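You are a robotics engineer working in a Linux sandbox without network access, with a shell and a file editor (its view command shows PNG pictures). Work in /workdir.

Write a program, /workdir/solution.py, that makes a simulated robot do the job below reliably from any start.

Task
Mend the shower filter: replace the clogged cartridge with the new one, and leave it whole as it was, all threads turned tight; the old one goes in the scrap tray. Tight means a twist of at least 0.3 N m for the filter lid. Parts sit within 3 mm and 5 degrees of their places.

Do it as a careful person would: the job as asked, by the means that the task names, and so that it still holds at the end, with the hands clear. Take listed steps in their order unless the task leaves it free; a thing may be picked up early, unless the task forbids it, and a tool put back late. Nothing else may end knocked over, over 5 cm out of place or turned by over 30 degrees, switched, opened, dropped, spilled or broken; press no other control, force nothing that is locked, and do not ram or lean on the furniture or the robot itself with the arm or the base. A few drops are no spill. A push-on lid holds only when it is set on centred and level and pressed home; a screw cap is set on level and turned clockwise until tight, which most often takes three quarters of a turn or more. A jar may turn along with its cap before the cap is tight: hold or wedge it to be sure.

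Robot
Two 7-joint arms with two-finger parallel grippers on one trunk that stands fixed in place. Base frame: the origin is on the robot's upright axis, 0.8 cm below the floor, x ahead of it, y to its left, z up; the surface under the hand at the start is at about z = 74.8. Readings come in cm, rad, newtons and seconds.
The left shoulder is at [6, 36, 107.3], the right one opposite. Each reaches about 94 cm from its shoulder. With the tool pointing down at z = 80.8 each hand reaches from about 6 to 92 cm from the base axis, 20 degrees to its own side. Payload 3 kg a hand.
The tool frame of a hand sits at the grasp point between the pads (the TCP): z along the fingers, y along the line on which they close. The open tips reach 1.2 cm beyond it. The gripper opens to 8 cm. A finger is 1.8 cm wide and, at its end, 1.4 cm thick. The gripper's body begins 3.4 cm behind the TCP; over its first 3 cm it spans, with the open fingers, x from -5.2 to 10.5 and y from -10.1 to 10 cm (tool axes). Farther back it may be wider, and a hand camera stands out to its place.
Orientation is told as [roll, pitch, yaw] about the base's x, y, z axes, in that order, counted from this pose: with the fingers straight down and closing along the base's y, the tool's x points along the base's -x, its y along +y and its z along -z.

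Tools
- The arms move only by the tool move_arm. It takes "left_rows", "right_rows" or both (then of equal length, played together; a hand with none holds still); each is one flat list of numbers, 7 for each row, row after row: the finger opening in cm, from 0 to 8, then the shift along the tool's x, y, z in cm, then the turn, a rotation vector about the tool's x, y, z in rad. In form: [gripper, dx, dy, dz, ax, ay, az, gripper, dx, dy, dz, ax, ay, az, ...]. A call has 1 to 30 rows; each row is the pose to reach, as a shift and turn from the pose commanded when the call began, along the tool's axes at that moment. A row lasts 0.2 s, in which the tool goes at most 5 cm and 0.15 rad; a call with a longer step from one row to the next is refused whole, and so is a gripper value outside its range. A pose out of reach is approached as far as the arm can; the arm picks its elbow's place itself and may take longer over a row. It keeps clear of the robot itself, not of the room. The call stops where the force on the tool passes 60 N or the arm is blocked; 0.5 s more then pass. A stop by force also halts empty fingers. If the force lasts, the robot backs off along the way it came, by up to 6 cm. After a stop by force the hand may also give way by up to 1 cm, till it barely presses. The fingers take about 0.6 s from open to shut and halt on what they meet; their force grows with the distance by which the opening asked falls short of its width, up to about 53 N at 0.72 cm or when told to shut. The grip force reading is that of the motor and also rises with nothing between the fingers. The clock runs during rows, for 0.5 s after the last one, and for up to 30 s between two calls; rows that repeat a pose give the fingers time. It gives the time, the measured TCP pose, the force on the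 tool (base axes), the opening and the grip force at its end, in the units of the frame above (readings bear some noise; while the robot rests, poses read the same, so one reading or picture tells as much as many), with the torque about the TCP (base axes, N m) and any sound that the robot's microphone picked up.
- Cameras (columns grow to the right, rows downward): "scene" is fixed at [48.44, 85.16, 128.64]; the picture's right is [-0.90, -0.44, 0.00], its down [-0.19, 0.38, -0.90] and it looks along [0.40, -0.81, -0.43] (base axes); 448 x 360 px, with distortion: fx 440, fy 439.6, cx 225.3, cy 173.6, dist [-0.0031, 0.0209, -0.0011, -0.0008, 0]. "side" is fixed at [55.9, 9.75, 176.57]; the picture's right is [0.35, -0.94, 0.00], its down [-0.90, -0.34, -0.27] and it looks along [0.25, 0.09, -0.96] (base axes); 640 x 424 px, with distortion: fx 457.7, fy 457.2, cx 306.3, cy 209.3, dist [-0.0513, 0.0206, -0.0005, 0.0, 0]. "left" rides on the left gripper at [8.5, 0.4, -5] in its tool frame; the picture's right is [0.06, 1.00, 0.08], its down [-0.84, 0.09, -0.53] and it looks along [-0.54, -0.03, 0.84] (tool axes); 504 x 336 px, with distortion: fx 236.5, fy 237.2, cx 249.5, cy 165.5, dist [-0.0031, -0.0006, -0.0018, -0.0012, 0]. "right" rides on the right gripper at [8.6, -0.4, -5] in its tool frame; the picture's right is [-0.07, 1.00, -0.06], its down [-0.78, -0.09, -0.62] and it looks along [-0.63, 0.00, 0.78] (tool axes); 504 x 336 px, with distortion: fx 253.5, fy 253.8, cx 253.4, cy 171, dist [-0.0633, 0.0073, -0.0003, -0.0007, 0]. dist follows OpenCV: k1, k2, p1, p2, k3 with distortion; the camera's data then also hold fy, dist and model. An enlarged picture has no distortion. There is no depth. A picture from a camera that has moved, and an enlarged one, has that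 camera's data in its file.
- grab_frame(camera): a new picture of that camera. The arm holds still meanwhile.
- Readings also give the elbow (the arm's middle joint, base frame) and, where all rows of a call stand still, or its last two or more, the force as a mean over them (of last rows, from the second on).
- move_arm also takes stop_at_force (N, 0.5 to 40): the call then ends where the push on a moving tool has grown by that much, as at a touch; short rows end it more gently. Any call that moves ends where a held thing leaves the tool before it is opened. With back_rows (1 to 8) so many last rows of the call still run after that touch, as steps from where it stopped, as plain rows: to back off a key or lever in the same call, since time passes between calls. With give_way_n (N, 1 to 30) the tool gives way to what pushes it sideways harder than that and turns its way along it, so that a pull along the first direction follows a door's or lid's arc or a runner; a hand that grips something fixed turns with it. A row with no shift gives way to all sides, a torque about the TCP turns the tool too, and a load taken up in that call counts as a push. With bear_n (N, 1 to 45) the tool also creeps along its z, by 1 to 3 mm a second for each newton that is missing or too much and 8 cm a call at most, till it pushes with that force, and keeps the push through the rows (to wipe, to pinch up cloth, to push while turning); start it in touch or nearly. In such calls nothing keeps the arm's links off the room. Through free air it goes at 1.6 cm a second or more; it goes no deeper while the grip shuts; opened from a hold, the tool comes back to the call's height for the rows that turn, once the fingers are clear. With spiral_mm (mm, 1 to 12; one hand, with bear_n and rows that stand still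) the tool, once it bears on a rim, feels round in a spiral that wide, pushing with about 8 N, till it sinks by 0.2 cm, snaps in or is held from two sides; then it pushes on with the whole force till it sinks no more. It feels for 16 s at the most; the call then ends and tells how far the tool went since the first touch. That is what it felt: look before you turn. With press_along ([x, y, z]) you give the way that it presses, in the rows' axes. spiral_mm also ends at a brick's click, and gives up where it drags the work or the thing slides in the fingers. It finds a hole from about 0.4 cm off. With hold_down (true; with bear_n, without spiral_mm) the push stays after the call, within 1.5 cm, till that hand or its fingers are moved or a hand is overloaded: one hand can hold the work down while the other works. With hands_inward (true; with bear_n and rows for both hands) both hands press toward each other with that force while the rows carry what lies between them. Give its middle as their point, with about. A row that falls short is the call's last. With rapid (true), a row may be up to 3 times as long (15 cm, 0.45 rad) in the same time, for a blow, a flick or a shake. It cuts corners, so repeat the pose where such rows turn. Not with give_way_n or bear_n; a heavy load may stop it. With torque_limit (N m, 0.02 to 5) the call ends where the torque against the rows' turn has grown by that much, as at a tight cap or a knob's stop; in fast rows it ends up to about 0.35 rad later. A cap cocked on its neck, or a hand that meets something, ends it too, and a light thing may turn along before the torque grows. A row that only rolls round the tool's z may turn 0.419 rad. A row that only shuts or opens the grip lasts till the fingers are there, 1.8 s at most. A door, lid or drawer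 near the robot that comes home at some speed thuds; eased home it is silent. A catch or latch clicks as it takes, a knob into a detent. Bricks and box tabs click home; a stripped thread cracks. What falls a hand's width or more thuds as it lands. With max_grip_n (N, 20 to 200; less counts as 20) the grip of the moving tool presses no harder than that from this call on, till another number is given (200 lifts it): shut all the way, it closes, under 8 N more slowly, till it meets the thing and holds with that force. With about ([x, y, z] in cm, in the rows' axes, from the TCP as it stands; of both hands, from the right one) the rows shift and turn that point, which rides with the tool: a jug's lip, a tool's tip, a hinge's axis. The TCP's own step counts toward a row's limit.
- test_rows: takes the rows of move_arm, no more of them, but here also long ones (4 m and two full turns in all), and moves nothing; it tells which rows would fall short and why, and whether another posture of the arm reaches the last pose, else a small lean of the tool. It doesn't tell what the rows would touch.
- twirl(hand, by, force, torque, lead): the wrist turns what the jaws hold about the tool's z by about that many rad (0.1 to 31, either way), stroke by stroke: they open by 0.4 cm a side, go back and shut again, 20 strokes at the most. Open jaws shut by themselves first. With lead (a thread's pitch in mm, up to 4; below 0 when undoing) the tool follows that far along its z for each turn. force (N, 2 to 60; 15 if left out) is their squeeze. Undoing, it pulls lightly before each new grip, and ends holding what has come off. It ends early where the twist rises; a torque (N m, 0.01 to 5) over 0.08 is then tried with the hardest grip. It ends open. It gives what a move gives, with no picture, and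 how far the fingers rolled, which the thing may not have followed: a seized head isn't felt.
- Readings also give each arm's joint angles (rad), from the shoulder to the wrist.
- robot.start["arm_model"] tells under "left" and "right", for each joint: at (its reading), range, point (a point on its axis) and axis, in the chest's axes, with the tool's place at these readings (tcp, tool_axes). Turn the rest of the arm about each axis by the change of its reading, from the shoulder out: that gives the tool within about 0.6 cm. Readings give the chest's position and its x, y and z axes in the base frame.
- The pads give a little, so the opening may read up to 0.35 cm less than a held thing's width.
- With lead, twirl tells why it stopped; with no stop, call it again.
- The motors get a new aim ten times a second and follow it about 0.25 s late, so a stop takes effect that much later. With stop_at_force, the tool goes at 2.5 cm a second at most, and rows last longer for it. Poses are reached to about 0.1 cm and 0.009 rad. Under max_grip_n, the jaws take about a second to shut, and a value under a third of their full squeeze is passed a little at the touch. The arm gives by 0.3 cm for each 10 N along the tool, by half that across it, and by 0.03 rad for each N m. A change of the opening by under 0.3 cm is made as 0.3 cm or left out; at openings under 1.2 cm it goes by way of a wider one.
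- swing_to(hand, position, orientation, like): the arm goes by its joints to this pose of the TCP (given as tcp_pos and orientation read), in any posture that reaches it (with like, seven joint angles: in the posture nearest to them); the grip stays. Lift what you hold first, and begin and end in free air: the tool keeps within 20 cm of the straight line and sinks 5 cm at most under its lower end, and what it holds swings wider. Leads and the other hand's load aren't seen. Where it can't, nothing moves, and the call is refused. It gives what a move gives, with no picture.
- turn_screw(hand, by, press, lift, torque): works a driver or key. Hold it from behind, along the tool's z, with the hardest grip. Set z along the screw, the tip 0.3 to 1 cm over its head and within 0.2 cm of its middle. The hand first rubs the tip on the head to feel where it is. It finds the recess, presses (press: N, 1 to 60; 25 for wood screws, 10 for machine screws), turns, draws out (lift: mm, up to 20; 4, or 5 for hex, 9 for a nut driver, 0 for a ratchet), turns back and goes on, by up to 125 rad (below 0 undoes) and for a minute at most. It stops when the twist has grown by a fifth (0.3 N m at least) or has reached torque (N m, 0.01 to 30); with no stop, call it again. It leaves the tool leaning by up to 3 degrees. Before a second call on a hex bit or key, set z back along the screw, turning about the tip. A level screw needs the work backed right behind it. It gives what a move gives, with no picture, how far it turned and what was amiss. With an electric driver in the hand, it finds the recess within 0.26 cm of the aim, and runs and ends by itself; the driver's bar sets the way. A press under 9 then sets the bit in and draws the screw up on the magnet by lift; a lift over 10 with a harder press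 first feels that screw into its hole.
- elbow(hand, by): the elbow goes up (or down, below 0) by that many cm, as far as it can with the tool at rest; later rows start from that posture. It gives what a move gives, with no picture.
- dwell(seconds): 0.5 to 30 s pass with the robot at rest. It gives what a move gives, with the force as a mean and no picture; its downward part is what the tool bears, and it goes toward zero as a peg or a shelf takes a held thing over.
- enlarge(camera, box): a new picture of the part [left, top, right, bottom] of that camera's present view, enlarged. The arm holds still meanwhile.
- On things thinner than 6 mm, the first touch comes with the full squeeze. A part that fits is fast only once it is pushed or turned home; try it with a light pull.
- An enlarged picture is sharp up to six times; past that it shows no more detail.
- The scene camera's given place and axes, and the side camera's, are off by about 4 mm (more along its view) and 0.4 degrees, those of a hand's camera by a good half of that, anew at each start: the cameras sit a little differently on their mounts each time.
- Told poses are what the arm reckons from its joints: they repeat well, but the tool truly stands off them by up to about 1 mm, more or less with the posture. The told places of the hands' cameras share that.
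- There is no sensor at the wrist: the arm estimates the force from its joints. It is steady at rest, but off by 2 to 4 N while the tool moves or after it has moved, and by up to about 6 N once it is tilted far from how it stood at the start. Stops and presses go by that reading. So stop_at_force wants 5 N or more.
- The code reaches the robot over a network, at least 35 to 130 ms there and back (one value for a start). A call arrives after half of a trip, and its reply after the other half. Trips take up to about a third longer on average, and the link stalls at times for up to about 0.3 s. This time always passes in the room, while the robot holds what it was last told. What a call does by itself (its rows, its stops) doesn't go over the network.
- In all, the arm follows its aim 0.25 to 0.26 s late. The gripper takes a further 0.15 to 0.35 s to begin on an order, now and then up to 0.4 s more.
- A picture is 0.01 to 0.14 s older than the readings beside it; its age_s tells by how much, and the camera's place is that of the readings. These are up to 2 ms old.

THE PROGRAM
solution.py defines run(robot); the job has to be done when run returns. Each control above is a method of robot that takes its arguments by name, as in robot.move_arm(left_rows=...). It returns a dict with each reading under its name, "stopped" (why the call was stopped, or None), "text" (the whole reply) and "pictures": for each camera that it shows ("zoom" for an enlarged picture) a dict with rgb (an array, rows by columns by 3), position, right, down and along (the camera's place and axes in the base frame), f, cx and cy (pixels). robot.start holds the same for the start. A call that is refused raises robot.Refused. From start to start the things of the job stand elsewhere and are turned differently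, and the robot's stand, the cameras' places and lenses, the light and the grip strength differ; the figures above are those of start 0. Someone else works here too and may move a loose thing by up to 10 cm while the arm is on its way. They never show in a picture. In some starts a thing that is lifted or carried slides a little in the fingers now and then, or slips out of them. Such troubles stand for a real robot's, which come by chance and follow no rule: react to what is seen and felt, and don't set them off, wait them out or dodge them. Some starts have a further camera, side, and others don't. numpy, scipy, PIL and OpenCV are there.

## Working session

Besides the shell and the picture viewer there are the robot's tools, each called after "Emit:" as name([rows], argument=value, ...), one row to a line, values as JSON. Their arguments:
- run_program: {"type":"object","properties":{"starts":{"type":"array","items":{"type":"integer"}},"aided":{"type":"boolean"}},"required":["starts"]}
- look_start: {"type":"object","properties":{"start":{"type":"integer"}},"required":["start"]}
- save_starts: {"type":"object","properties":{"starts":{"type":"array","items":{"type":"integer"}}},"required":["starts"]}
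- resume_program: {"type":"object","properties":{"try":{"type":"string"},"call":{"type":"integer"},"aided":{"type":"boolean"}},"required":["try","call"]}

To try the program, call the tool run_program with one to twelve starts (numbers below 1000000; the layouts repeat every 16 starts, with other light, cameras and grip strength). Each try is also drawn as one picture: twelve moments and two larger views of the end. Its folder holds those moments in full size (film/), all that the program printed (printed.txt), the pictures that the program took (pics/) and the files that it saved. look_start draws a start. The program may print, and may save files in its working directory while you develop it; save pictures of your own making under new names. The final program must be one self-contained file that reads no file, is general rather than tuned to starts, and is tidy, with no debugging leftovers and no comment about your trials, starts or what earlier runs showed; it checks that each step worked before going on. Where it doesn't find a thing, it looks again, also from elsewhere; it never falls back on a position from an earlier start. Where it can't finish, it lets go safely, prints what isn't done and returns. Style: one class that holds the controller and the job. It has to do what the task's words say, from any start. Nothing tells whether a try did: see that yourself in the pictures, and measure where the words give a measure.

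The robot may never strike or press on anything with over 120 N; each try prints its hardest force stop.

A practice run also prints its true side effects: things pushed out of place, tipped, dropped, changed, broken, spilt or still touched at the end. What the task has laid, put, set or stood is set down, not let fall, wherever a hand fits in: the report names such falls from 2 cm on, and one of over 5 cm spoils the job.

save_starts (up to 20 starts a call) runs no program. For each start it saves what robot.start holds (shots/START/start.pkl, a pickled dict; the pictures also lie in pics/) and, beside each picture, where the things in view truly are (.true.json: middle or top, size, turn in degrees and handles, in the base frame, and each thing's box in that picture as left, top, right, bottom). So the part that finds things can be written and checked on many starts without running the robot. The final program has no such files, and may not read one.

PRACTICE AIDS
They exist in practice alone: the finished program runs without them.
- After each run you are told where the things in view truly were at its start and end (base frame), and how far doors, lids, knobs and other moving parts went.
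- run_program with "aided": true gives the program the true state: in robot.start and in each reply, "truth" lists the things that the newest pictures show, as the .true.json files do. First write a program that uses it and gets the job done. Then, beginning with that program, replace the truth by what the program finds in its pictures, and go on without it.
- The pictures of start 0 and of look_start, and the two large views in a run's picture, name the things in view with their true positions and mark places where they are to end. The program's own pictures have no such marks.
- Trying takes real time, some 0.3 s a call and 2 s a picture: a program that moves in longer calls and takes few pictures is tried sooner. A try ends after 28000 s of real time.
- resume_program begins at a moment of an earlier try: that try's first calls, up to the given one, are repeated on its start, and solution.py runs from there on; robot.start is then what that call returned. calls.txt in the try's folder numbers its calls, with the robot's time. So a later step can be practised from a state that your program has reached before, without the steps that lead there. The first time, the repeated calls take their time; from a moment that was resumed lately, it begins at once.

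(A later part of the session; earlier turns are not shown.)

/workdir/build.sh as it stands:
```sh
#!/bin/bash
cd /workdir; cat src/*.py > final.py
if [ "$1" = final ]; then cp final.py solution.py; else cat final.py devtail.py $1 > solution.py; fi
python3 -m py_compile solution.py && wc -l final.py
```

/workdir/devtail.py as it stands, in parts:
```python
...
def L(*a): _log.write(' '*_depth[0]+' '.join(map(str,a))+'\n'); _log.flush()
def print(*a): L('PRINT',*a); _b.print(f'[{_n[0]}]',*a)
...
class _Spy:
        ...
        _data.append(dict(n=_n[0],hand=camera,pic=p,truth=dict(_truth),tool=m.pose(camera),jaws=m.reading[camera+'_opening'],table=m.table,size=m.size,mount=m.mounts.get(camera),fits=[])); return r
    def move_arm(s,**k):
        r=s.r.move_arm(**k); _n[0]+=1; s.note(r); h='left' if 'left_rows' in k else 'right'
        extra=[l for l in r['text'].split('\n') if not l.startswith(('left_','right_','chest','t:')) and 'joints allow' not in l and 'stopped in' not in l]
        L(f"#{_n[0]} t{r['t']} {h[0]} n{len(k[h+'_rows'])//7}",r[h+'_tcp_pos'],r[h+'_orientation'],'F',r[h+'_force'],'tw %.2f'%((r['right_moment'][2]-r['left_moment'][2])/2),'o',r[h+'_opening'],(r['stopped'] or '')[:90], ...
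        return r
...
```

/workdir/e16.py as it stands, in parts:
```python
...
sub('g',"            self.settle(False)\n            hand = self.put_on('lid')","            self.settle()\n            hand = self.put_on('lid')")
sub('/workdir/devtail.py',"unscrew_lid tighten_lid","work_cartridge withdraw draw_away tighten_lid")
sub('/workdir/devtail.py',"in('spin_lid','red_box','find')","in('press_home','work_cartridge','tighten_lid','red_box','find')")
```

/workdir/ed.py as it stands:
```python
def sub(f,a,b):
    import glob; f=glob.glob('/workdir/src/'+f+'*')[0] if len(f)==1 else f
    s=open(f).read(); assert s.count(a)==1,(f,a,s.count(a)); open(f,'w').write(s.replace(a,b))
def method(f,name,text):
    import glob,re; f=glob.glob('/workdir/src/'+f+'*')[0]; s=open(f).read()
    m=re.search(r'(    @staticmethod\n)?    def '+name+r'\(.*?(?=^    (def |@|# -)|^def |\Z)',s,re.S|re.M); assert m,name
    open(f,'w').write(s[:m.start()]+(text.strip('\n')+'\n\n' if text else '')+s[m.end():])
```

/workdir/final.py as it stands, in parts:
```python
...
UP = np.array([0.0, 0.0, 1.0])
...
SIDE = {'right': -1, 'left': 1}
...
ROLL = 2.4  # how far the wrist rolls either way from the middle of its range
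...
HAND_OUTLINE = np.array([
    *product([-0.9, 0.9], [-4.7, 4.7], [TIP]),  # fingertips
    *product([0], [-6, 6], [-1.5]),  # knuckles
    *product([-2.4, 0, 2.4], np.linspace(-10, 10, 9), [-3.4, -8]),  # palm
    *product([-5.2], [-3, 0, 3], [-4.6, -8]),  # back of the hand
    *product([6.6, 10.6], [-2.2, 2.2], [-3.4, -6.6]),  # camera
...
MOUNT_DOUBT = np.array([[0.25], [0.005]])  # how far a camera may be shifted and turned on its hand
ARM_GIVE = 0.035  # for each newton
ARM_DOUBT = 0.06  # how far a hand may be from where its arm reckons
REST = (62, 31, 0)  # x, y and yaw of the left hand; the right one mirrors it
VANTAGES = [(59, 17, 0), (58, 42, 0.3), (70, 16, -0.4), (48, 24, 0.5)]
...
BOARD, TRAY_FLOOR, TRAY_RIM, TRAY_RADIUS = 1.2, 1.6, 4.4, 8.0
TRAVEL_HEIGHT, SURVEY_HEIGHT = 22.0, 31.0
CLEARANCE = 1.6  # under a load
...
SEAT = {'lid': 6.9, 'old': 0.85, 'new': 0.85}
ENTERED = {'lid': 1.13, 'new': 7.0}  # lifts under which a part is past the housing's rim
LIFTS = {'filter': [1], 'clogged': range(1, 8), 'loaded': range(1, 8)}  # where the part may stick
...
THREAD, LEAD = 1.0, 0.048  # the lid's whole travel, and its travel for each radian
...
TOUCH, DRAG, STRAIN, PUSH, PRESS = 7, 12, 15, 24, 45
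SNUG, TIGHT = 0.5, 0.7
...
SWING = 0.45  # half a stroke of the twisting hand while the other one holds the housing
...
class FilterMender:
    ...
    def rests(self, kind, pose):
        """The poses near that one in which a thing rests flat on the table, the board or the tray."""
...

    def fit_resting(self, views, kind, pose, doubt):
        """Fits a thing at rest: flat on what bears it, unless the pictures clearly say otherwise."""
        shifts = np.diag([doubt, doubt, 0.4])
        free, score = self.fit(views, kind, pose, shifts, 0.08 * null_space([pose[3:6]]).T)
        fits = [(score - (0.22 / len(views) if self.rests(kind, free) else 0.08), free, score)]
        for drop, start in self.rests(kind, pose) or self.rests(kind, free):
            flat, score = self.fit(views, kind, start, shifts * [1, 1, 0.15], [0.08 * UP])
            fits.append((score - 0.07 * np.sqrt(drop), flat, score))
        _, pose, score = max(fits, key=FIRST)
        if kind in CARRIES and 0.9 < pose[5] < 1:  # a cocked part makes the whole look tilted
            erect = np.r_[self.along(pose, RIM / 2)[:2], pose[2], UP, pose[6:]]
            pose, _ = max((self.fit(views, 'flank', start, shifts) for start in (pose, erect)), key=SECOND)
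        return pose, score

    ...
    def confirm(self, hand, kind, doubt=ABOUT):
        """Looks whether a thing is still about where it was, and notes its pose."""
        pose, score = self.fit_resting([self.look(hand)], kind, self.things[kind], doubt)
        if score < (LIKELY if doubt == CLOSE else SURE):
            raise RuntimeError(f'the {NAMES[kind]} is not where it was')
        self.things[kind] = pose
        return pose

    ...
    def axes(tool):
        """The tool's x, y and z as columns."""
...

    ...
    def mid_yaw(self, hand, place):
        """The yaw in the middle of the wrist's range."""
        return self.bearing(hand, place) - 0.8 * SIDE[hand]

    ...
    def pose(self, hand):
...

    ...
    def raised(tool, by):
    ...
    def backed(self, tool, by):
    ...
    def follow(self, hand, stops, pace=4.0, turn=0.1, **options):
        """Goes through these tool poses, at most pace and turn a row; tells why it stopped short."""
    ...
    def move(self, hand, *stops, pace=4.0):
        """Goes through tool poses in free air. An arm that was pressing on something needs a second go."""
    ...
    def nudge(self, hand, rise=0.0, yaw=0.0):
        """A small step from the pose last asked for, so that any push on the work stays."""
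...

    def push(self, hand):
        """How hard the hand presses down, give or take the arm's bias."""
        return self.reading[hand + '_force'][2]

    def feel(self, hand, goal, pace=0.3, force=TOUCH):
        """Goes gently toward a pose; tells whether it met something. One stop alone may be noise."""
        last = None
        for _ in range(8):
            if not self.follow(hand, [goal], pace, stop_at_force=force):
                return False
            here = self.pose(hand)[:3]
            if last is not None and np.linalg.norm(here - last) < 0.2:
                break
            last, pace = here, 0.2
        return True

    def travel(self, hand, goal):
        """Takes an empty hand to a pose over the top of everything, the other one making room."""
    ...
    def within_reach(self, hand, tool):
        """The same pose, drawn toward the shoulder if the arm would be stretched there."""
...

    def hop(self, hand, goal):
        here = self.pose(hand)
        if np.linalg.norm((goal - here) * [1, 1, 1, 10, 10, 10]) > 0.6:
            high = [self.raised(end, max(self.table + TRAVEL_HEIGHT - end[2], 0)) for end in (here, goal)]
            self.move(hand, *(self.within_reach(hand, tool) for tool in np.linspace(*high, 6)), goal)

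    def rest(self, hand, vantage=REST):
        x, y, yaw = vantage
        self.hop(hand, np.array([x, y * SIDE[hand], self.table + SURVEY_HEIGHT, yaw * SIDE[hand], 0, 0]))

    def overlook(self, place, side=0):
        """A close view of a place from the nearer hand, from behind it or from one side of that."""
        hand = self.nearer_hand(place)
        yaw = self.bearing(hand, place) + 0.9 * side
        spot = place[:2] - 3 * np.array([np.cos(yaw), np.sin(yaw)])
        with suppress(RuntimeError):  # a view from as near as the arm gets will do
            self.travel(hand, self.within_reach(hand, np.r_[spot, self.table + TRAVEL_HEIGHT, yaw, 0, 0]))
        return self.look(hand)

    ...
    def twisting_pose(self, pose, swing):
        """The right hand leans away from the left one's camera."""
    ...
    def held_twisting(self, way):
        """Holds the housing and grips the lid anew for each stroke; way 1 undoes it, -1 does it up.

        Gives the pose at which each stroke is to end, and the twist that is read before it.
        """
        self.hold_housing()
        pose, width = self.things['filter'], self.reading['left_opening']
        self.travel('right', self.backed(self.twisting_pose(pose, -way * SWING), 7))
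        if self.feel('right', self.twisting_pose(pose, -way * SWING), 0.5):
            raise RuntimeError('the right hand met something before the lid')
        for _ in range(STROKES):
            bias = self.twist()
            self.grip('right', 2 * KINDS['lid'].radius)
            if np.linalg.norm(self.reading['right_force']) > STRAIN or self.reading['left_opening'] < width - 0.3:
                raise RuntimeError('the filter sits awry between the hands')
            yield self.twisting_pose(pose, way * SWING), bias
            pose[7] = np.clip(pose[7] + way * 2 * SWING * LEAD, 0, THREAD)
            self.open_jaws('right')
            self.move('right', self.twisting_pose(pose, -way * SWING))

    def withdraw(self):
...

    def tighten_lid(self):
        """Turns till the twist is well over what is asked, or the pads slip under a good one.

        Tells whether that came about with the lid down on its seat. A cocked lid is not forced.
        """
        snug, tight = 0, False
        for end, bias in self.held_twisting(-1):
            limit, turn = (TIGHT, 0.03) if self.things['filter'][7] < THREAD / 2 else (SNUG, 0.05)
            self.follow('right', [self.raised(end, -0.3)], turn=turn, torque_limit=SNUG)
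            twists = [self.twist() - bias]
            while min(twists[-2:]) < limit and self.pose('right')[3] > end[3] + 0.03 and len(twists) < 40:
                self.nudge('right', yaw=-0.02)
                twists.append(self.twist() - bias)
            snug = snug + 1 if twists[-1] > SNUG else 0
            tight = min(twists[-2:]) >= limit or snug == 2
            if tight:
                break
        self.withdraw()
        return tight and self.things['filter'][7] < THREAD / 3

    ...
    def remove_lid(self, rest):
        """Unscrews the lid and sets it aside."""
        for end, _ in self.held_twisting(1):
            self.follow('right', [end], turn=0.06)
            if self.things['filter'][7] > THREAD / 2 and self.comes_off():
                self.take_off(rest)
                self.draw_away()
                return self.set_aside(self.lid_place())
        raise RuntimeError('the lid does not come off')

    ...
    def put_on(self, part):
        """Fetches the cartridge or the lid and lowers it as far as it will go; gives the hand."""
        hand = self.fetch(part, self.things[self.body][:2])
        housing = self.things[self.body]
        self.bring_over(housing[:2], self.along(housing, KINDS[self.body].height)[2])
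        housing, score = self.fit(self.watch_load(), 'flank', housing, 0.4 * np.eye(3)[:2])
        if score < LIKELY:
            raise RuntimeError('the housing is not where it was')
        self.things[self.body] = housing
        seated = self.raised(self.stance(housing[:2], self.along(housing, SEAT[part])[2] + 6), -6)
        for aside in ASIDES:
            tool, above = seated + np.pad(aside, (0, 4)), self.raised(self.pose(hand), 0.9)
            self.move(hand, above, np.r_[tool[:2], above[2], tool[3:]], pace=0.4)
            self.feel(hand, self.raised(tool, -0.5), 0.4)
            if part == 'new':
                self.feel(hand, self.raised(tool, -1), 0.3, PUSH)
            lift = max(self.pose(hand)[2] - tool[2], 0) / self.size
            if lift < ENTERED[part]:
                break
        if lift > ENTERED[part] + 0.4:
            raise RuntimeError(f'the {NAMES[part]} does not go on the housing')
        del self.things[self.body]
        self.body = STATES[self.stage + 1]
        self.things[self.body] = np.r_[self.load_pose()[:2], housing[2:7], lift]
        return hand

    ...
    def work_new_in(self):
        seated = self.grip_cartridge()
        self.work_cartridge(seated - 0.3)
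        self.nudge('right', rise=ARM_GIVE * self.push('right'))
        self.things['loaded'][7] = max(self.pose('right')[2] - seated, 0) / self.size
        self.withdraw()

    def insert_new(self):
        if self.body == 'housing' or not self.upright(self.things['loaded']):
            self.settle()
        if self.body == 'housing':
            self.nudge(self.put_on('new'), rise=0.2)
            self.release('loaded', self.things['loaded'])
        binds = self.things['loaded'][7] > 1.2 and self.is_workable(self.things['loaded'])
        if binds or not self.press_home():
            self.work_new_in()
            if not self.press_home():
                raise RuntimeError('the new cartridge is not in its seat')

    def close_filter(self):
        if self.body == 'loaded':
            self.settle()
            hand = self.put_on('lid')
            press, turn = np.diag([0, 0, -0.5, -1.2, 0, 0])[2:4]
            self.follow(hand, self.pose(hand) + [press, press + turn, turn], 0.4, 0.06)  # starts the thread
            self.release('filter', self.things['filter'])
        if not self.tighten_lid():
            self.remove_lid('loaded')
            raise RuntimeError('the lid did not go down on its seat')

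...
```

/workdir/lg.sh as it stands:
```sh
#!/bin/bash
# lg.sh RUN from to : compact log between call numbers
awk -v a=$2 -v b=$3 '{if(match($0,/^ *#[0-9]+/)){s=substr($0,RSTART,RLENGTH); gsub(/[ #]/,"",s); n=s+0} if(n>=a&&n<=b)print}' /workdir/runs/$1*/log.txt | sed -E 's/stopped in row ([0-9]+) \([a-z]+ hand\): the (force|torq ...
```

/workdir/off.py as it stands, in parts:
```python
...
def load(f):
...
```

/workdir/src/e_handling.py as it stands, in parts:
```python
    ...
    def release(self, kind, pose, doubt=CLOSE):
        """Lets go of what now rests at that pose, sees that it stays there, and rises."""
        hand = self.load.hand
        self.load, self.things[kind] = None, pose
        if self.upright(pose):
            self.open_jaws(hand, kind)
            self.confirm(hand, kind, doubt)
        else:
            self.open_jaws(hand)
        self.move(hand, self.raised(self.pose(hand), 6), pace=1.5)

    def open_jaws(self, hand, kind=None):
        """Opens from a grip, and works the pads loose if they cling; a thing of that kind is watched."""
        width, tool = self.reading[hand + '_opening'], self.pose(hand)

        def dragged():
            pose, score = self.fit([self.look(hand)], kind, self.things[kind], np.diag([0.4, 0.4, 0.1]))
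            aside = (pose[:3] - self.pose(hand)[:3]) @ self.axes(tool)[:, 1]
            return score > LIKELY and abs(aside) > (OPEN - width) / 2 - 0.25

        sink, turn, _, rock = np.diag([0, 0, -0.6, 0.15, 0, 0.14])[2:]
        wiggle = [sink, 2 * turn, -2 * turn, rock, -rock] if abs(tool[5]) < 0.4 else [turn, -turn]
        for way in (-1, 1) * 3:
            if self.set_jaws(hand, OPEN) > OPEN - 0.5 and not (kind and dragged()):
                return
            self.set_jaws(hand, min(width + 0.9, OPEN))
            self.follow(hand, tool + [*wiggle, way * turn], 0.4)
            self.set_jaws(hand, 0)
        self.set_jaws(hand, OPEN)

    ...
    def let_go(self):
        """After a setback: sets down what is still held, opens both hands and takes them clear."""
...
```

```bash
cd /workdir && cat > e20.py <<'E'
from ed import *
sub('a',"ENTERED = {'lid': 1.13, 'new': 7.0}  # lifts under which a part is past the housing's rim",
 "ENTERED = {'lid': (1.13, 2.0), 'new': (7.0, 7.4)}  # lifts under which a part is past the rim, and stays put")
sub('a',"ARM_GIVE = 0.035","ARM_GIVE = 0.04")
sub('f',"if lift < ENTERED[part]:","if lift < min(ENTERED[part]):")
sub('f',"if lift > ENTERED[part] + 0.4:","if lift > max(ENTERED[part]):")
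# strokes turn on the spot; the place is corrected only with open jaws
sub('d',"""    def push(self""","""    def turn_to(self, hand, tool, turn=0.1, rise=0.0, **options):
        \"\"\"Takes on that pose's angles on the spot, where a hand that is held fast builds up no push.\"\"\"
        goal = np.r_[self.pose(hand)[:3] + rise * UP, tool[3:]]
        return self.follow(hand, [goal], turn=turn, **options)

    def push(self""")
sub('f',"""        self.travel('right', self.backed(self.twisting_pose(pose, -way * SWING), 7))
        if self.feel('right', self.twisting_pose(pose, -way * SWING), 0.5):""","""        start = self.twisting_pose(pose, -way * SWING)
        self.travel('right', self.backed(start, 7))
        if self.feel('right', start, 0.5):""")
sub('f',"""            self.open_jaws('right')
            self.move('right', self.twisting_pose(pose, -way * SWING))""","""            self.open_jaws('right')
            self.turn_to('right', start)
            self.move('right', self.twisting_pose(pose, -way * SWING), pace=0.4)""")
sub('f',"""            limit, turn = (TIGHT, 0.03) if self.things['filter'][7] < THREAD / 2 else (SNUG, 0.05)
            self.follow('right', [self.raised(end, -0.3)], turn=turn, torque_limit=SNUG)""",
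"""            limit, turn, rise = (TIGHT, 0.03, 0) if self.things['filter'][7] < THREAD / 2 else (SNUG, 0.05, -0.3)
            self.turn_to('right', end, turn, rise, torque_limit=SNUG)""")
sub('f',"self.follow('right', [end], turn=0.06)","self.turn_to('right', end, 0.06)")
sub('e',"""        width, tool = self.reading[hand + '_opening'], self.pose(hand)
""","""        self.ease(hand)
        width, tool = self.reading[hand + '_opening'], self.pose(hand)
""")
sub('d',"""    def feel(self""","""    def ease(self, hand):
        \"\"\"Gives way to a firm push or pull, so that the arm does not spring when it comes free.\"\"\"
        for _ in range(3):
            force = np.array(self.reading[hand + '_force'])
            if np.linalg.norm(force) > DRAG:
                self.follow(hand, [self.pose(hand) + np.pad(ARM_GIVE * force, (0, 3))], 0.4)

    def feel(self""")
sub('g',"        self.nudge('right', rise=ARM_GIVE * self.push('right'))\n","")
sub('g',"""            hand = self.put_on('lid')
            press, turn = np.diag([0, 0, -0.5, -1.2, 0, 0])[2:4]
            self.follow(hand, self.pose(hand) + [press, press + turn, turn], 0.4, 0.06)  # starts the thread
""","""            self.start_thread(self.put_on('lid'))
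""")
sub('f',"""    def tighten_lid(self""","""    def start_thread(self, hand):
        \"\"\"Gives the lid a first short turn under a light push, as far as the wrist allows.\"\"\"
        tool = self.pose(hand)
        room = np.clip(tool[3] - self.mid_yaw(hand, tool) + ROLL, 0, 1.1)
        press, turn = np.diag([0, 0, -0.5, -room, 0, 0])[2:4]
        self.follow(hand, tool + [press, press + turn, turn], 0.4, 0.06)

    def tighten_lid(self""")
sub('b',"def fit_resting(self, views, kind, pose, doubt):","def fit_resting(self, views, kind, pose, doubt, slant_cost=0.08):")
sub('b',"if self.rests(kind, free) else 0.08)","if self.rests(kind, free) else slant_cost)")
sub('c',"kind, self.things[kind], doubt)","kind, self.things[kind], doubt, slant_cost=0.22)")
sub('e',"""                self.open_jaws(hand)
            self.rest(hand)""","""                self.open_jaws(hand)
            try:
                self.rest(hand)
            except RuntimeError:
                self.unwind(hand)""")
sub('d',"""    def overlook(self""","""    def unwind(self, hand):
        \"\"\"Takes an arm that is caught at the limit of a joint to its rest, in the posture of the start.\"\"\"
        tool = self.pose(hand)
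        self.follow(hand, [self.raised(tool, max(self.table + SURVEY_HEIGHT - tool[2], 0))], 1.5)
        if self.pose(hand)[2] < self.table + TRAVEL_HEIGHT - 2:
            raise RuntimeError(f'the {hand} hand is stuck')
        place = [REST[0], REST[1] * SIDE[hand], float(self.table + SURVEY_HEIGHT)]
        self.reading = self.robot.swing_to(hand=hand, position=place, orientation=[0, 0, 0],
                                           like=list(self.robot.start[hand + '_joint angles']))

    def overlook(self""")
sub('/workdir/devtail.py',"    def move_arm(s,**k):","""    def swing_to(s,**k):
        r=s.r.swing_to(**k); _n[0]+=1; L(f'#{_n[0]} swing',k,r['text'][:600]); return r
    def move_arm(s,**k):""")
E
python3 e20.py && python3 -c "
import pickle,glob
d=pickle.load(open(glob.glob('shots/*/start.pkl')[0],'rb')); print([k for k in d if 'left' in k], type(d['left_joint angles']) if 'left_joint angles' in d else None)"
cat > hook_unw.py <<'E'
def _hook(m):
    def mend():
        m.table=74.0
        m.let_go(); print(m.pose('right'),m.reading['right_joint angles']); m.rest('right',VANTAGES[0]); print(m.pose('right'))
    m.mend=mend
E
./build.sh hook_unw.py
```

```text
['left_tcp_pos', 'left_orientation', 'left_force', 'left_moment', 'left_opening', 'left_finger_force', 'left_joint angles', 'left_elbow'] <class 'list'>
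1215 final.py
```

Emit:
resume_program(try="058_start139", call=287, aided=true)

```text
start 139: the program ran to its end; ended at 608 s after 15 calls; force stops 0; side effects: filter housing was pushed out of place; picture: runs/059_start139/film.png
truly, at the start (base frame, cm): new cartridge middle [76.8, 33.8, 80.1], turned 164.0 degrees; filter lid middle [78.4, 13.7, 85.2], turned -12.0 degrees; scrap tray top [84.0, -6.3, 75.6], turned 91.0 degrees; scrap tray middle [84.0, -6.3, 76.8], turned 91.0 degrees
truly, at the end (base frame, cm): new cartridge middle [62.9, 1.1, 79.7], turned 134.0 degrees; filter lid middle [62.9, 1.0, 84.8], turned 59.0 degrees; clogged cartridge middle [83.8, -6.0, 80.5], turned -92.0 degrees; scrap tray top [84.0, -6.3, 75.6], turned 91.0 degrees; filter housing middle [62.9, 1.0, 78.1], turned -99.0 degrees; scrap tray middle [84.0, -6.3, 76.8], turned 91.0 degrees; shower filter kit board middle [81.6, 12.5, 74.6], turned -84.0 degrees
[14] [ 6.20100000e+01 -3.10700000e+01  1.04970000e+02 -8.00003733e-06
  3.99999200e-03 -2.00001600e-03] [-0.18, 0.066, 0.272, 2.046, -0.017, 1.033, 0.101]
[15] [ 5.90000000e+01 -1.68900000e+01  1.04950000e+02 -2.01600004e-03
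 -3.99996800e-03  4.00003200e-03]
```

```bash
cd /workdir && cat > e21.py <<'E'
from ed import *
method('d','hop','''
    def hop(self, hand, goal):
        """Goes up, across and down; gently where something may have been put in the way."""
        def at_least(tool, height):
            return self.raised(tool, max(self.table + height - tool[2], 0))

        here = self.pose(hand)
        if np.linalg.norm((goal - here) * [1, 1, 1, 10, 10, 10]) < 0.6:
            return
        safe = at_least(goal, TALLEST - (HAND_OUTLINE @ self.axes(goal)[2]).min())
        path = np.linspace(at_least(here, TRAVEL_HEIGHT), at_least(safe, TRAVEL_HEIGHT), 6)
        self.move(hand, *(self.within_reach(hand, tool) for tool in (*path, safe)))
        if np.linalg.norm((goal - self.pose(hand))[:3]) > 0.3 and self.feel(hand, goal, 0.5):
            raise RuntimeError(f'the {hand} hand met something on its way down')
''')
sub('a',"TRAVEL_HEIGHT, SURVEY_HEIGHT = 22.0, 31.0","TALLEST, TRAVEL_HEIGHT, SURVEY_HEIGHT = 15.0, 22.0, 31.0")
sub('g',"self.nudge(self.put_on('new'), rise=0.2)","self.put_on('new')")
E
python3 e21.py && ./build.sh && awk 'length>120' final.py
```

```text
1223 final.py
            yield score * (1 if self.upright(pose) else 0.9) * (1 if low[best] and kind != 'housing' else 0.8), kind, pose
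```

Emit:
run_program(starts=[139,141,147,136,126,150,151,152,153,154,155,156], aided=true)

```text
start 139: the program ran to its end; ended at 956 s after 458 calls; force stops 0; side effects: none; picture: runs/060_start139/film.png
truly, at the start (base frame, cm): new cartridge middle [76.8, 33.8, 80.1], turned 164.0 degrees; filter lid middle [78.4, 13.7, 85.2], turned -12.0 degrees; scrap tray top [84.0, -6.3, 75.6], turned 91.0 degrees; scrap tray middle [84.0, -6.3, 76.8], turned 91.0 degrees
truly, at the end (base frame, cm): new cartridge middle [78.4, 13.6, 80.9], turned 163.0 degrees; filter lid middle [78.5, 13.7, 85.1], turned -40.0 degrees; clogged cartridge middle [83.8, -6.0, 80.5], turned -91.0 degrees; scrap tray top [84.0, -6.3, 75.6], turned 91.0 degrees; filter housing middle [78.5, 13.7, 79.3], turned -72.0 degrees; shower filter kit board middle [81.6, 12.5, 74.6], turned -84.0 degrees; scrap tray middle [84.0, -6.3, 76.8], turned 91.0 degrees
[458] The filter is mended.

start 141: the program ran to its end; ended at 1178 s after 552 calls; force stops 0; side effects: none; picture: runs/060_start141/film.png
truly, at the start (base frame, cm): new cartridge middle [80.1, 28.1, 80.6], turned -60.0 degrees; filter lid middle [79.2, 7.4, 85.8], turned -95.0 degrees; scrap tray top [81.4, -11.7, 76.1], turned 91.0 degrees; scrap tray middle [81.4, -11.7, 77.2], turned 91.0 degrees; filter housing middle [79.2, 7.4, 79.9], turned -95.0 degrees; shower filter kit board middle [82.1, 6.5, 75.1], turned -89.0 degrees
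truly, at the end (base frame, cm): new cartridge middle [79.4, 7.3, 81.5], turned -65.0 degrees; filter lid middle [79.3, 7.4, 85.8], turned -90.0 degrees; clogged cartridge middle [81.5, -11.1, 81.0], turned -92.0 degrees; scrap tray top [81.4, -11.7, 76.1], turned 91.0 degrees; filter housing middle [79.3, 7.4, 79.9], turned -103.0 degrees; scrap tray middle [81.4, -11.7, 77.2], turned 91.0 degrees; shower filter kit board middle [82.1, 6.5, 75.1], turned -89.0 degrees
[552] The filter is mended.

start 147: the program ran to its end; ended at 1158 s after 545 calls; force stops 0; side effects: none; picture: runs/060_start147/film.png
truly, at the start (base frame, cm): new cartridge middle [77.5, 32.2, 79.8], turned -42.0 degrees; filter lid middle [80.3, 14.0, 84.2], turned -85.0 degrees; scrap tray top [84.3, -2.3, 75.9], turned 97.0 degrees; scrap tray middle [84.3, -2.3, 76.9], turned 97.0 degrees; filter housing middle [80.3, 14.0, 79.1], turned -85.0 degrees; shower filter kit board middle [82.7, 13.7, 74.9], turned -84.0 degrees
truly, at the end (base frame, cm): new cartridge middle [80.3, 13.9, 80.5], turned -57.0 degrees; filter lid middle [80.2, 13.9, 84.2], turned -161.0 degrees; clogged cartridge middle [84.3, -2.2, 80.1], turned -123.0 degrees; scrap tray top [84.3, -2.3, 75.9], turned 97.0 degrees; filter housing middle [80.2, 13.9, 79.1], turned -103.0 degrees; shower filter kit board middle [82.7, 13.7, 74.9], turned -84.0 degrees
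[365] Setback: the filter is not where it was.
[545] The filter is mended.

start 136: the program ran to its end; ended at 1202 s after 551 calls; force stops 0; side effects: none; picture: runs/060_start136/film.png
truly, at the start (base frame, cm): new cartridge middle [81.4, 13.1, 78.9], turned 65.0 degrees; filter lid middle [80.6, -5.6, 83.4], turned -91.0 degrees; scrap tray top [82.7, -21.6, 74.9], turned 85.0 degrees
truly, at the end (base frame, cm): new cartridge middle [80.9, -5.6, 79.6], turned 43.0 degrees; filter lid middle [80.8, -5.6, 83.4], turned -57.0 degrees; clogged cartridge middle [82.3, -21.7, 79.2], turned -83.0 degrees; scrap tray top [82.8, -21.6, 74.9], turned 85.0 degrees; scrap tray middle [82.8, -21.6, 76.0], turned 85.0 degrees; filter housing middle [80.8, -5.6, 78.2], turned -79.0 degrees
[354] Setback: the lid is not where it was.
[551] The filter is mended.

start 126: the program ran to its end; ended at 1319 s after 604 calls; force stops 0; side effects: none; picture: runs/060_start126/film.png
truly, at the start (base frame, cm): new cartridge middle [75.0, 29.7, 79.5], turned 92.0 degrees; filter lid middle [77.9, 11.1, 84.3], turned -71.0 degrees; scrap tray top [81.5, -5.4, 75.3], turned 99.0 degrees; scrap tray middle [81.5, -5.4, 76.5], turned 99.0 degrees; filter housing middle [77.9, 11.1, 78.8], turned -71.0 degrees; shower filter kit board middle [81.2, 10.4, 74.3], turned -85.0 degrees
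truly, at the end (base frame, cm): new cartridge middle [78.0, 10.9, 80.3], turned 28.0 degrees; filter lid middle [77.9, 10.9, 84.3], turned -104.0 degrees; clogged cartridge middle [81.1, -5.5, 79.9], turned -86.0 degrees; scrap tray top [81.5, -5.4, 75.3], turned 99.0 degrees; filter housing middle [77.9, 10.9, 78.8], turned -131.0 degrees; shower filter kit board middle [81.2, 10.4, 74.3], turned -85.0 degrees; scrap tray middle [81.5, -5.4, 76.5], turned 99.0 degrees
[604] The filter is mended.

start 150: the program ran to its end; ended at 1151 s after 531 calls; force stops 0; side effects: none; picture: runs/060_start150/film.png
truly, at the start (base frame, cm): new cartridge middle [76.8, 35.2, 80.9], turned 50.0 degrees; filter lid middle [80.2, 11.2, 85.9], turned -70.0 degrees; scrap tray top [83.8, -4.3, 76.5], turned 98.0 degrees; scrap tray middle [83.8, -4.3, 77.6], turned 98.0 degrees
truly, at the end (base frame, cm): new cartridge middle [80.3, 11.3, 81.7], turned 54.0 degrees; filter lid middle [80.4, 11.4, 85.9], turned 29.0 degrees; clogged cartridge middle [84.2, -4.0, 81.3], turned -59.0 degrees; scrap tray top [83.8, -4.3, 76.5], turned 98.0 degrees; filter housing middle [80.4, 11.4, 80.1], turned -25.0 degrees; shower filter kit board middle [82.6, 12.6, 75.5], turned -84.0 degrees
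[197] Setback: the lid has slipped out.
[531] The filter is mended.

start 151: the program ran to its end; ended at 1242 s after 548 calls; force stops 0; side effects: none; picture: runs/060_start151/film.png
truly, at the start (base frame, cm): new cartridge middle [76.7, 28.5, 79.3], turned 9.0 degrees; filter lid middle [77.9, 3.6, 84.2], turned 36.0 degrees; scrap tray top [82.1, -13.1, 75.2], turned 104.0 degrees; scrap tray middle [82.1, -13.1, 76.4], turned 104.0 degrees; filter housing middle [77.9, 3.7, 78.6], turned -88.0 degrees; shower filter kit board middle [81.5, 6.0, 74.1], turned -87.0 degrees
truly, at the end (base frame, cm): new cartridge middle [78.1, 3.7, 80.1], turned -1.0 degrees; filter lid middle [78.1, 3.8, 84.1], turned -65.0 degrees; clogged cartridge middle [82.4, -12.9, 79.7], turned -88.0 degrees; scrap tray top [82.1, -13.1, 75.2], turned 104.0 degrees; scrap tray middle [82.1, -13.1, 76.4], turned 104.0 degrees; filter housing middle [78.1, 3.8, 78.6], turned -99.0 degrees; shower filter kit board middle [81.5, 6.0, 74.1], turned -87.0 degrees
[271] Setback: the old cartridge has slipped out.
[548] The filter is mended.

start 152: the program ran to its end; ended at 1466 s after 654 calls; force stops 0; side effects: none; picture: runs/060_start152/film.png
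truly, at the start (base frame, cm): new cartridge middle [81.4, 13.1, 78.9], turned 65.0 degrees; filter lid middle [80.6, -5.6, 83.4], turned -91.0 degrees; scrap tray top [82.7, -21.6, 74.9], turned 85.0 degrees; scrap tray middle [82.7, -21.6, 76.0], turned 85.0 degrees; filter housing middle [80.6, -5.6, 78.2], turned -91.0 degrees; shower filter kit board middle [83.9, -5.1, 74.0], turned -95.0 degrees
truly, at the end (base frame, cm): new cartridge middle [80.7, -5.6, 79.6], turned 10.0 degrees; filter lid middle [80.7, -5.6, 83.4], turned -167.0 degrees; clogged cartridge middle [82.4, -21.4, 79.2], turned -91.0 degrees; scrap tray top [82.8, -21.6, 74.9], turned 85.0 degrees; scrap tray middle [82.8, -21.6, 76.0], turned 85.0 degrees; filter housing middle [80.7, -5.6, 78.2], turned -143.0 degrees
[380] Setback: the filter is not where it was.
[478] Setback: the lid is not where it was.
[654] The filter is mended.

start 153: the program ran to its end; ended at 1073 s after 510 calls; force stops 0; side effects: none; picture: runs/060_start153/film.png
truly, at the start (base frame, cm): new cartridge middle [81.7, 11.7, 79.1], turned -171.0 degrees; filter lid middle [82.8, -11.8, 84.0], turned -101.0 degrees; scrap tray top [83.7, -25.8, 74.8], turned 88.0 degrees; scrap tray middle [83.7, -25.8, 76.0], turned 88.0 degrees; filter housing middle [82.8, -11.8, 78.4], turned -101.0 degrees
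truly, at the end (base frame, cm): new cartridge middle [83.0, -11.7, 79.9], turned 176.0 degrees; filter lid middle [82.9, -11.7, 84.0], turned -92.0 degrees; clogged cartridge middle [83.8, -25.4, 79.5], turned -115.0 degrees; scrap tray top [83.7, -25.8, 74.8], turned 88.0 degrees; scrap tray middle [83.7, -25.8, 76.0], turned 88.0 degrees; filter housing middle [82.9, -11.7, 78.4], turned -111.0 degrees; shower filter kit board middle [85.5, -9.1, 73.8], turned -90.0 degrees
[35] Setback: the filter is not to be seen in the hand.
[37] While setting down: the filter is not to be seen in the hand.
[510] The filter is mended.

start 154: the program ran to its end; ended at 931 s after 448 calls; force stops 0; side effects: none; picture: runs/060_start154/film.png
truly, at the start (base frame, cm): new cartridge middle [77.6, 28.0, 80.5], turned 4.0 degrees; filter lid middle [79.0, 11.5, 85.6], turned -81.0 degrees; scrap tray top [82.5, -7.2, 76.1], turned -100.0 degrees; scrap tray middle [82.5, -7.2, 77.2], turned -100.0 degrees; filter housing middle [79.0, 11.5, 79.8], turned -81.0 degrees
truly, at the end (base frame, cm): new cartridge middle [79.0, 11.4, 81.4], turned -26.0 degrees; filter lid middle [79.0, 11.4, 85.6], turned -70.0 degrees; clogged cartridge middle [82.6, -6.9, 80.9], turned -101.0 degrees; scrap tray top [82.5, -7.2, 76.1], turned -100.0 degrees; filter housing middle [79.0, 11.4, 79.8], turned -115.0 degrees; shower filter kit board middle [81.8, 9.2, 75.1], turned -87.0 degrees; scrap tray middle [82.5, -7.2, 77.2], turned -100.0 degrees
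[448] The filter is mended.

start 155: the program ran to its end; ended at 1050 s after 488 calls; force stops 0; side effects: none; picture: runs/060_start155/film.png
truly, at the start (base frame, cm): new cartridge middle [76.8, 33.8, 80.1], turned 164.0 degrees; filter lid middle [78.4, 13.7, 85.2], turned -12.0 degrees; scrap tray top [84.0, -6.3, 75.6], turned 91.0 degrees; scrap tray middle [84.0, -6.3, 76.8], turned 91.0 degrees
truly, at the end (base frame, cm): new cartridge middle [78.5, 13.6, 80.9], turned 113.0 degrees; filter lid middle [78.5, 13.7, 85.1], turned -92.0 degrees; clogged cartridge middle [84.2, -6.1, 80.5], turned -93.0 degrees; scrap tray top [84.0, -6.3, 75.6], turned 91.0 degrees; filter housing middle [78.5, 13.7, 79.3], turned -120.0 degrees; shower filter kit board middle [81.6, 12.5, 74.6], turned -84.0 degrees; scrap tray middle [84.0, -6.3, 76.8], turned 91.0 degrees
[315] Setback: the filter is not where it was.
[488] The filter is mended.

start 156: the program ran to its end; ended at 1004 s after 469 calls; force stops 0; side effects: none; picture: runs/060_start156/film.png
truly, at the start (base frame, cm): new cartridge middle [77.1, 31.0, 80.8], turned 141.0 degrees; filter lid middle [79.7, 14.2, 85.8], turned -74.0 degrees; scrap tray top [83.2, -5.8, 76.4], turned 100.0 degrees; scrap tray middle [83.2, -5.8, 77.5], turned 100.0 degrees; filter housing middle [79.7, 14.2, 80.1], turned -74.0 degrees
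truly, at the end (base frame, cm): new cartridge middle [79.7, 13.8, 81.6], turned 139.0 degrees; filter lid middle [79.7, 13.9, 85.8], turned -80.0 degrees; clogged cartridge middle [83.4, -5.6, 81.2], turned -90.0 degrees; scrap tray top [83.2, -5.8, 76.4], turned 100.0 degrees; filter housing middle [79.7, 13.9, 80.1], turned -75.0 degrees; shower filter kit board middle [82.0, 11.6, 75.5], turned -85.0 degrees; scrap tray middle [83.2, -5.8, 77.5], turned 100.0 degrees
[288] Setback: the lid is not where it was.
[469] The filter is mended.
```

```bash
cd /workdir && python3 sz3.py 060; python3 sz4.py 060; ./lg.sh 060_start147 360 365 170; echo; ./lg.sh 060_start152 376 380 170; ./lg.sh 060_start152 478 478 170; echo; ./lg.sh 060_start155 311 315 170; echo; ./lg.sh 060_start153 26 41 150
```

```text
060:126 t n24 tw 0.80 Fopen 6 Flat 7
060:136 t n18 tw 0.88 Fopen 6 Flat 8
060:139 t n18 tw 1.17 Fopen 4 Flat 6
060:141 t n24 tw 1.00 Fopen 4 Flat 4
060:147 t n22 tw 1.09 Fopen 5 Flat 7
060:150 t n19 tw 1.32 Fopen 5 Flat 9
060:151 t n22 tw 1.17 Fopen 5 Flat 7
060:152 t n18 tw 1.31 Fopen 4 Flat 7
060:153 t n20 tw 1.24 Fopen 4 Flat 8
060:154 t n17 tw 0.94 Fopen 4 Flat 4
060:155 t n21 tw 1.06 Fopen 3 Flat 6
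060:156 t n17 tw 1.05 Fopen 2 Flat 7
060_start126 proud 1.19 seen 1.13 0.37 true 1.19 err -0.01 0.01 tilt 1 shift 0.0 0.0 turn lid -63 hous -52
060_start136 proud 0.89 seen 0.83 0.38 true 0.77 err -0.01 -0.13 tilt 0 shift 0.0 -0.1 turn lid -63 hous -9
060_start139 proud 0.94 seen 0.89 0.38 true 0.82 err -0.02 0.01 tilt 0 shift 0.0 -0.1 turn lid -63 hous -3
060_start141 proud 1.34 seen 1.17 0.34 true 1.06 err 0.01 -0.01 tilt 0 shift 0.0 0.1 turn lid -64 hous -3
060_start147 proud 1.66 seen 1.76 0.26 true 1.12 err 0.29 0.10 tilt 1 shift 0.0 0.4 turn lid -64 hous -14
060_start150 proud 0.98 seen 0.91 0.43 true 0.82 err -0.02 -0.09 tilt 0 shift 0.0 0.0 turn lid -63 hous -2
060_start151 proud 1.07 seen 1.02 0.40 true 0.99 err 0.02 -0.04 tilt 0 shift 0.1 -0.1 turn lid -63 hous -9
060_start152 proud 1.71 seen 1.51 0.11 true -8.79 err 0.17 -0.01 tilt 0 shift 0.1 -0.1 turn lid 172 hous -51
060_start152/ -
060_start152 proud 0.93 seen 0.86 0.38 true 0.77 err 0.09 -0.07 tilt 0 shift 0.1 0.0 turn lid -62 hous -1
060_start153 proud 1.00 seen 0.93 0.41 true 0.86 err 0.00 -0.02 tilt 1 shift 0.0 -0.1 turn lid -63 hous -8
060_start154 proud 0.91 seen 0.86 0.32 true 0.80 err 0.03 -0.03 tilt 0 shift 0.0 0.0 turn lid -63 hous -23
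060_start155 proud 1.05 seen 0.84 0.09 true 0.75 err 0.03 0.08 tilt 0 shift 4.1 -2.5 turn lid -46 hous -45
060_start156 proud 0.81 seen 0.75 0.42 true 0.70 err -0.01 0.01 tilt 0 shift 0.1 0.1 turn lid -63 hous -2
#360 t702.4 r n18 [61.99 -30.96 105.44] [-0.002 0.0 0.0] F [1.7 -1.0 -2.2] tw 0.03 o 7.95 
#361 t707.8 l n24 [63.87 21.22 99.45] [0.002 0.941 1.031] F [1.9 2.2 -0.8] tw -0.01 o 8.01 
#362 t710.9 l n13 [64.78 16.04 93.87] [-0.021 1.435 1.548] F [3.6 -1.0 0.9] tw 0.11 o 8.01 
#363 t716.3 l n24 [64.76 16.13 82.17] [0.037 1.428 1.613] F [2.7 0.6 4.5] tw 0.01 o 8.01 
#364 t718.0 l n6 [64.78 16.13 79.31] [-0.054 1.427 1.513] F [3.0 -1.2 0.6] tw 0.05 o 8.01 
#365 pic left
= fit_resting filter ([64.82 8.68 74.31 UP 0.86 1.41],0.23) truth@365 [64.5 8.2] foot 74.3 tilt 0 yaw -102.0 | part@365 foot 81.2 yaw 160.0
PRINT Setback: the filter is not where it was.
> let_go

#376 t811.7 r n11 [65.41 -0.64 84.03] [-0.005 -0.549 0.283] F [-1.5 -2.2 1.6] tw 0.04 o 5.43 STOP4 force
#377 t816.9 r n23 [65.44 -0.66 83.99] [0.002 -0.541 -0.817] F [-2.6 -0.5 2.5] tw 0.14 o 5.43 
> release filter [65.35 -0.61 73.39 UP 0.90 1.71]
#378 t818.6 r n3 [65.44 -0.65 83.99] [0.002 -0.541 -0.817] F [-2.6 -0.8 2.2] tw 0.14 o 8.0 
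#379 pic right
= fit filter ([65.54 -0.91 73.24 UP 0.90 1.59],0.11) truth@379 [65.4 -0.7] foot 73.4 tilt 0 yaw -141.0 | part@379 foot 71.7 yaw -16.0
#380 pic right
= fit_resting filter ([65.48 -0.86 73.35 UP 0.90 1.51],0.11) truth@380 [65.4 -0.7] foot 73.4 tilt 0 yaw -141.0 | part@380 foot 71.7 yaw -16.0
PRINT Setback: the filter is not where it was.
> let_go
#478 pic right
= fit_resting lid ([63.28 -14.80 73.38 UP 0.90 0.00],0.01) truth@478 [58.2 -11.5] foot 73.4 tilt 0 yaw 58.0
PRINT Setback: the lid is not where it was.
> let_go

#311 t649.6 r n8 [63.7 -0.64 85.18] [0.001 -0.445 0.26] F [0.6 1.2 1.2] tw -0.01 o 6.05 STOP4 force
#312 t654.7 r n23 [63.74 -0.72 85.16] [-0.002 -0.45 -0.836] F [-1.7 1.1 2.2] tw 0.04 o 6.05 
> release filter [63.79 -0.67 73.96 UP 1.02 1.05]
#313 t656.3 r n3 [63.74 -0.72 85.15] [-0.003 -0.45 -0.836] F [-1.7 0.9 1.5] tw 0.04 o 7.94 
#314 pic right
= fit filter ([64.77 -1.26 73.86 UP 1.02 1.32],0.15) truth@314 [68.1 -3.2] foot 74.0 tilt 0 yaw -119.0 | part@314 foot 81.8 yaw 150.0
#315 pic right
= fit_resting filter ([64.23 -1.20 74.00 UP 1.02 0.84],0.09) truth@315 [68.1 -3.2] foot 74.0 tilt 0 yaw -119.0 | part@315 foot 81.8 yaw 150.0
PRINT Setback: the filter is not where it was.
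> let_go

#26 t74.9 r n13 [82.83 -11.97 90.21] [0.003 -0.3 0.306] F [-0.3 -0.1 -1.2] tw 0.10 o 8.0 
#27 pic right
= fit_resting filter ([82.39 -11.99 74.52 UP 0.97 0.20],0.52) truth@27 [82.8 -11.8] foot 74.4 tilt 0 yaw -101.0 | part@27 foot 81.2 yaw -101.0
#28 t76.0 r n1 [82.4 -12.04 88.72] [-0.004 -0.303 0.307] F [-1.5 -2.1 0.8] tw 0.06 o 8.0 
#29 t78.6 r n10 [82.35 -12.0 84.17] [0.0 -0.3 0.299] F [-1.5 0.9 -1.9] tw 0.15 o 8.0 
#30 pic right
= fit_resting filter ([82.51 -11.94 74.53 UP 0.98 0.04],0.55) truth@30 [82.8 -11.8] foot 74.4 tilt 0 yaw -101.0 | part@30 foot 81.2 yaw -101.0
#31 t80.6 r n3 [82.34 -12.04 84.22] [-0.003 -0.3 0.298] F [-0.4 -1.4 1.3] tw 0.10 o 5.92 
> lift
#32 t81.7 r n3 [82.39 -11.96 85.71] [-0.002 -0.298 0.298] F [0.3 -0.5 -3.6] tw 0.00 o 5.92 
#33 pic right
= fit filter ([82.52 -11.89 75.96 UP 0.98 0.08],0.52) truth@33 [82.8 -11.7] foot 75.9 tilt 1 yaw -101.0 | part@33 foot 82.6 yaw -101.0
= fit filter ([82.43 -11.90 76.08 0.02 0.01 1.00 0.98 0.00],0.54) truth@33 [82.8 -11.7] foot 75.9 tilt 1 yaw -101.0 | part@33 foot 82.6 yaw -101.0
> set_down [68.32 0.00] 73.32
#34 t87.3 r n20 [68.07 -0.14 85.95] [0.0 -0.302 0.3] F [-1.5 0.1 -1.4] tw 0.08 o 5.74 
#35 pic right
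= fit filter ([68.29 -0.03 76.09 -0.00 -0.00 1.00 0.98 0.12],0.11) truth@35 [68.8 -0.4] foot 73.7 tilt 10 yaw -96.0 | part@35 foot 80.3 yaw -96.0
= fit filter ([71.05 0.99 74.11 -0.27 -0.08 0.96 0.98 0.15],0.19) truth@35 [68.8 -0.4] foot 73.7 tilt 10 yaw -96.0 | part@35 foot 80.3 yaw -96.0
PRINT Setback: the filter is not to be seen in the hand.
> let_go
#36 t88.7 r n3 [68.08 -0.15 85.96] [0.0 -0.302 0.3] F [-1.6 0.1 -1.4] tw 0.09 o 5.74 
#37 pic right
= fit filter ([68.25 -0.03 76.18 -0.00 -0.00 1.00 0.98 0.05],0.12) truth@37 [68.8 -0.4] foot 73.7 tilt 10 yaw -96.0 | part@37 foot 80.4 yaw -96.0
= fit filter ([70.68 0.68 74.26 -0.26 -0.08 0.96 0.98 0.03],0.16) truth@37 [68.8 -0.4] foot 73.7 tilt 10 yaw -96.0 | part@37 foot 80.4 yaw -96.0
PRINT While setting down: the filter is not to be seen in the hand.
#38 t90.1 r n3 [68.08 -0.15 85.96] [0.0 -0.302 0.3] F [-1.5 0.1 -1.4] tw 0.08 o 5.74 
#39 t91.4 r n21 [68.19 -0.15 85.34] [0.0 -0.304 0.3] F [0.5 -0.7 0.6] tw 0.11 o 5.74 STOP4 force
#40 t92.8 r n24 [68.15 -0.16 85.34] [0.0 -0.302 0.3] F [1.4 -1.0 0.2] tw 0.10 o 5.74 STOP4 force
#41 t95.1 r n3 [68.12 -0.15 85.28] [0.0 -0.302 0.3] F [-0.8 -2.4 -0.9] tw 0.11 o 8.0 
```

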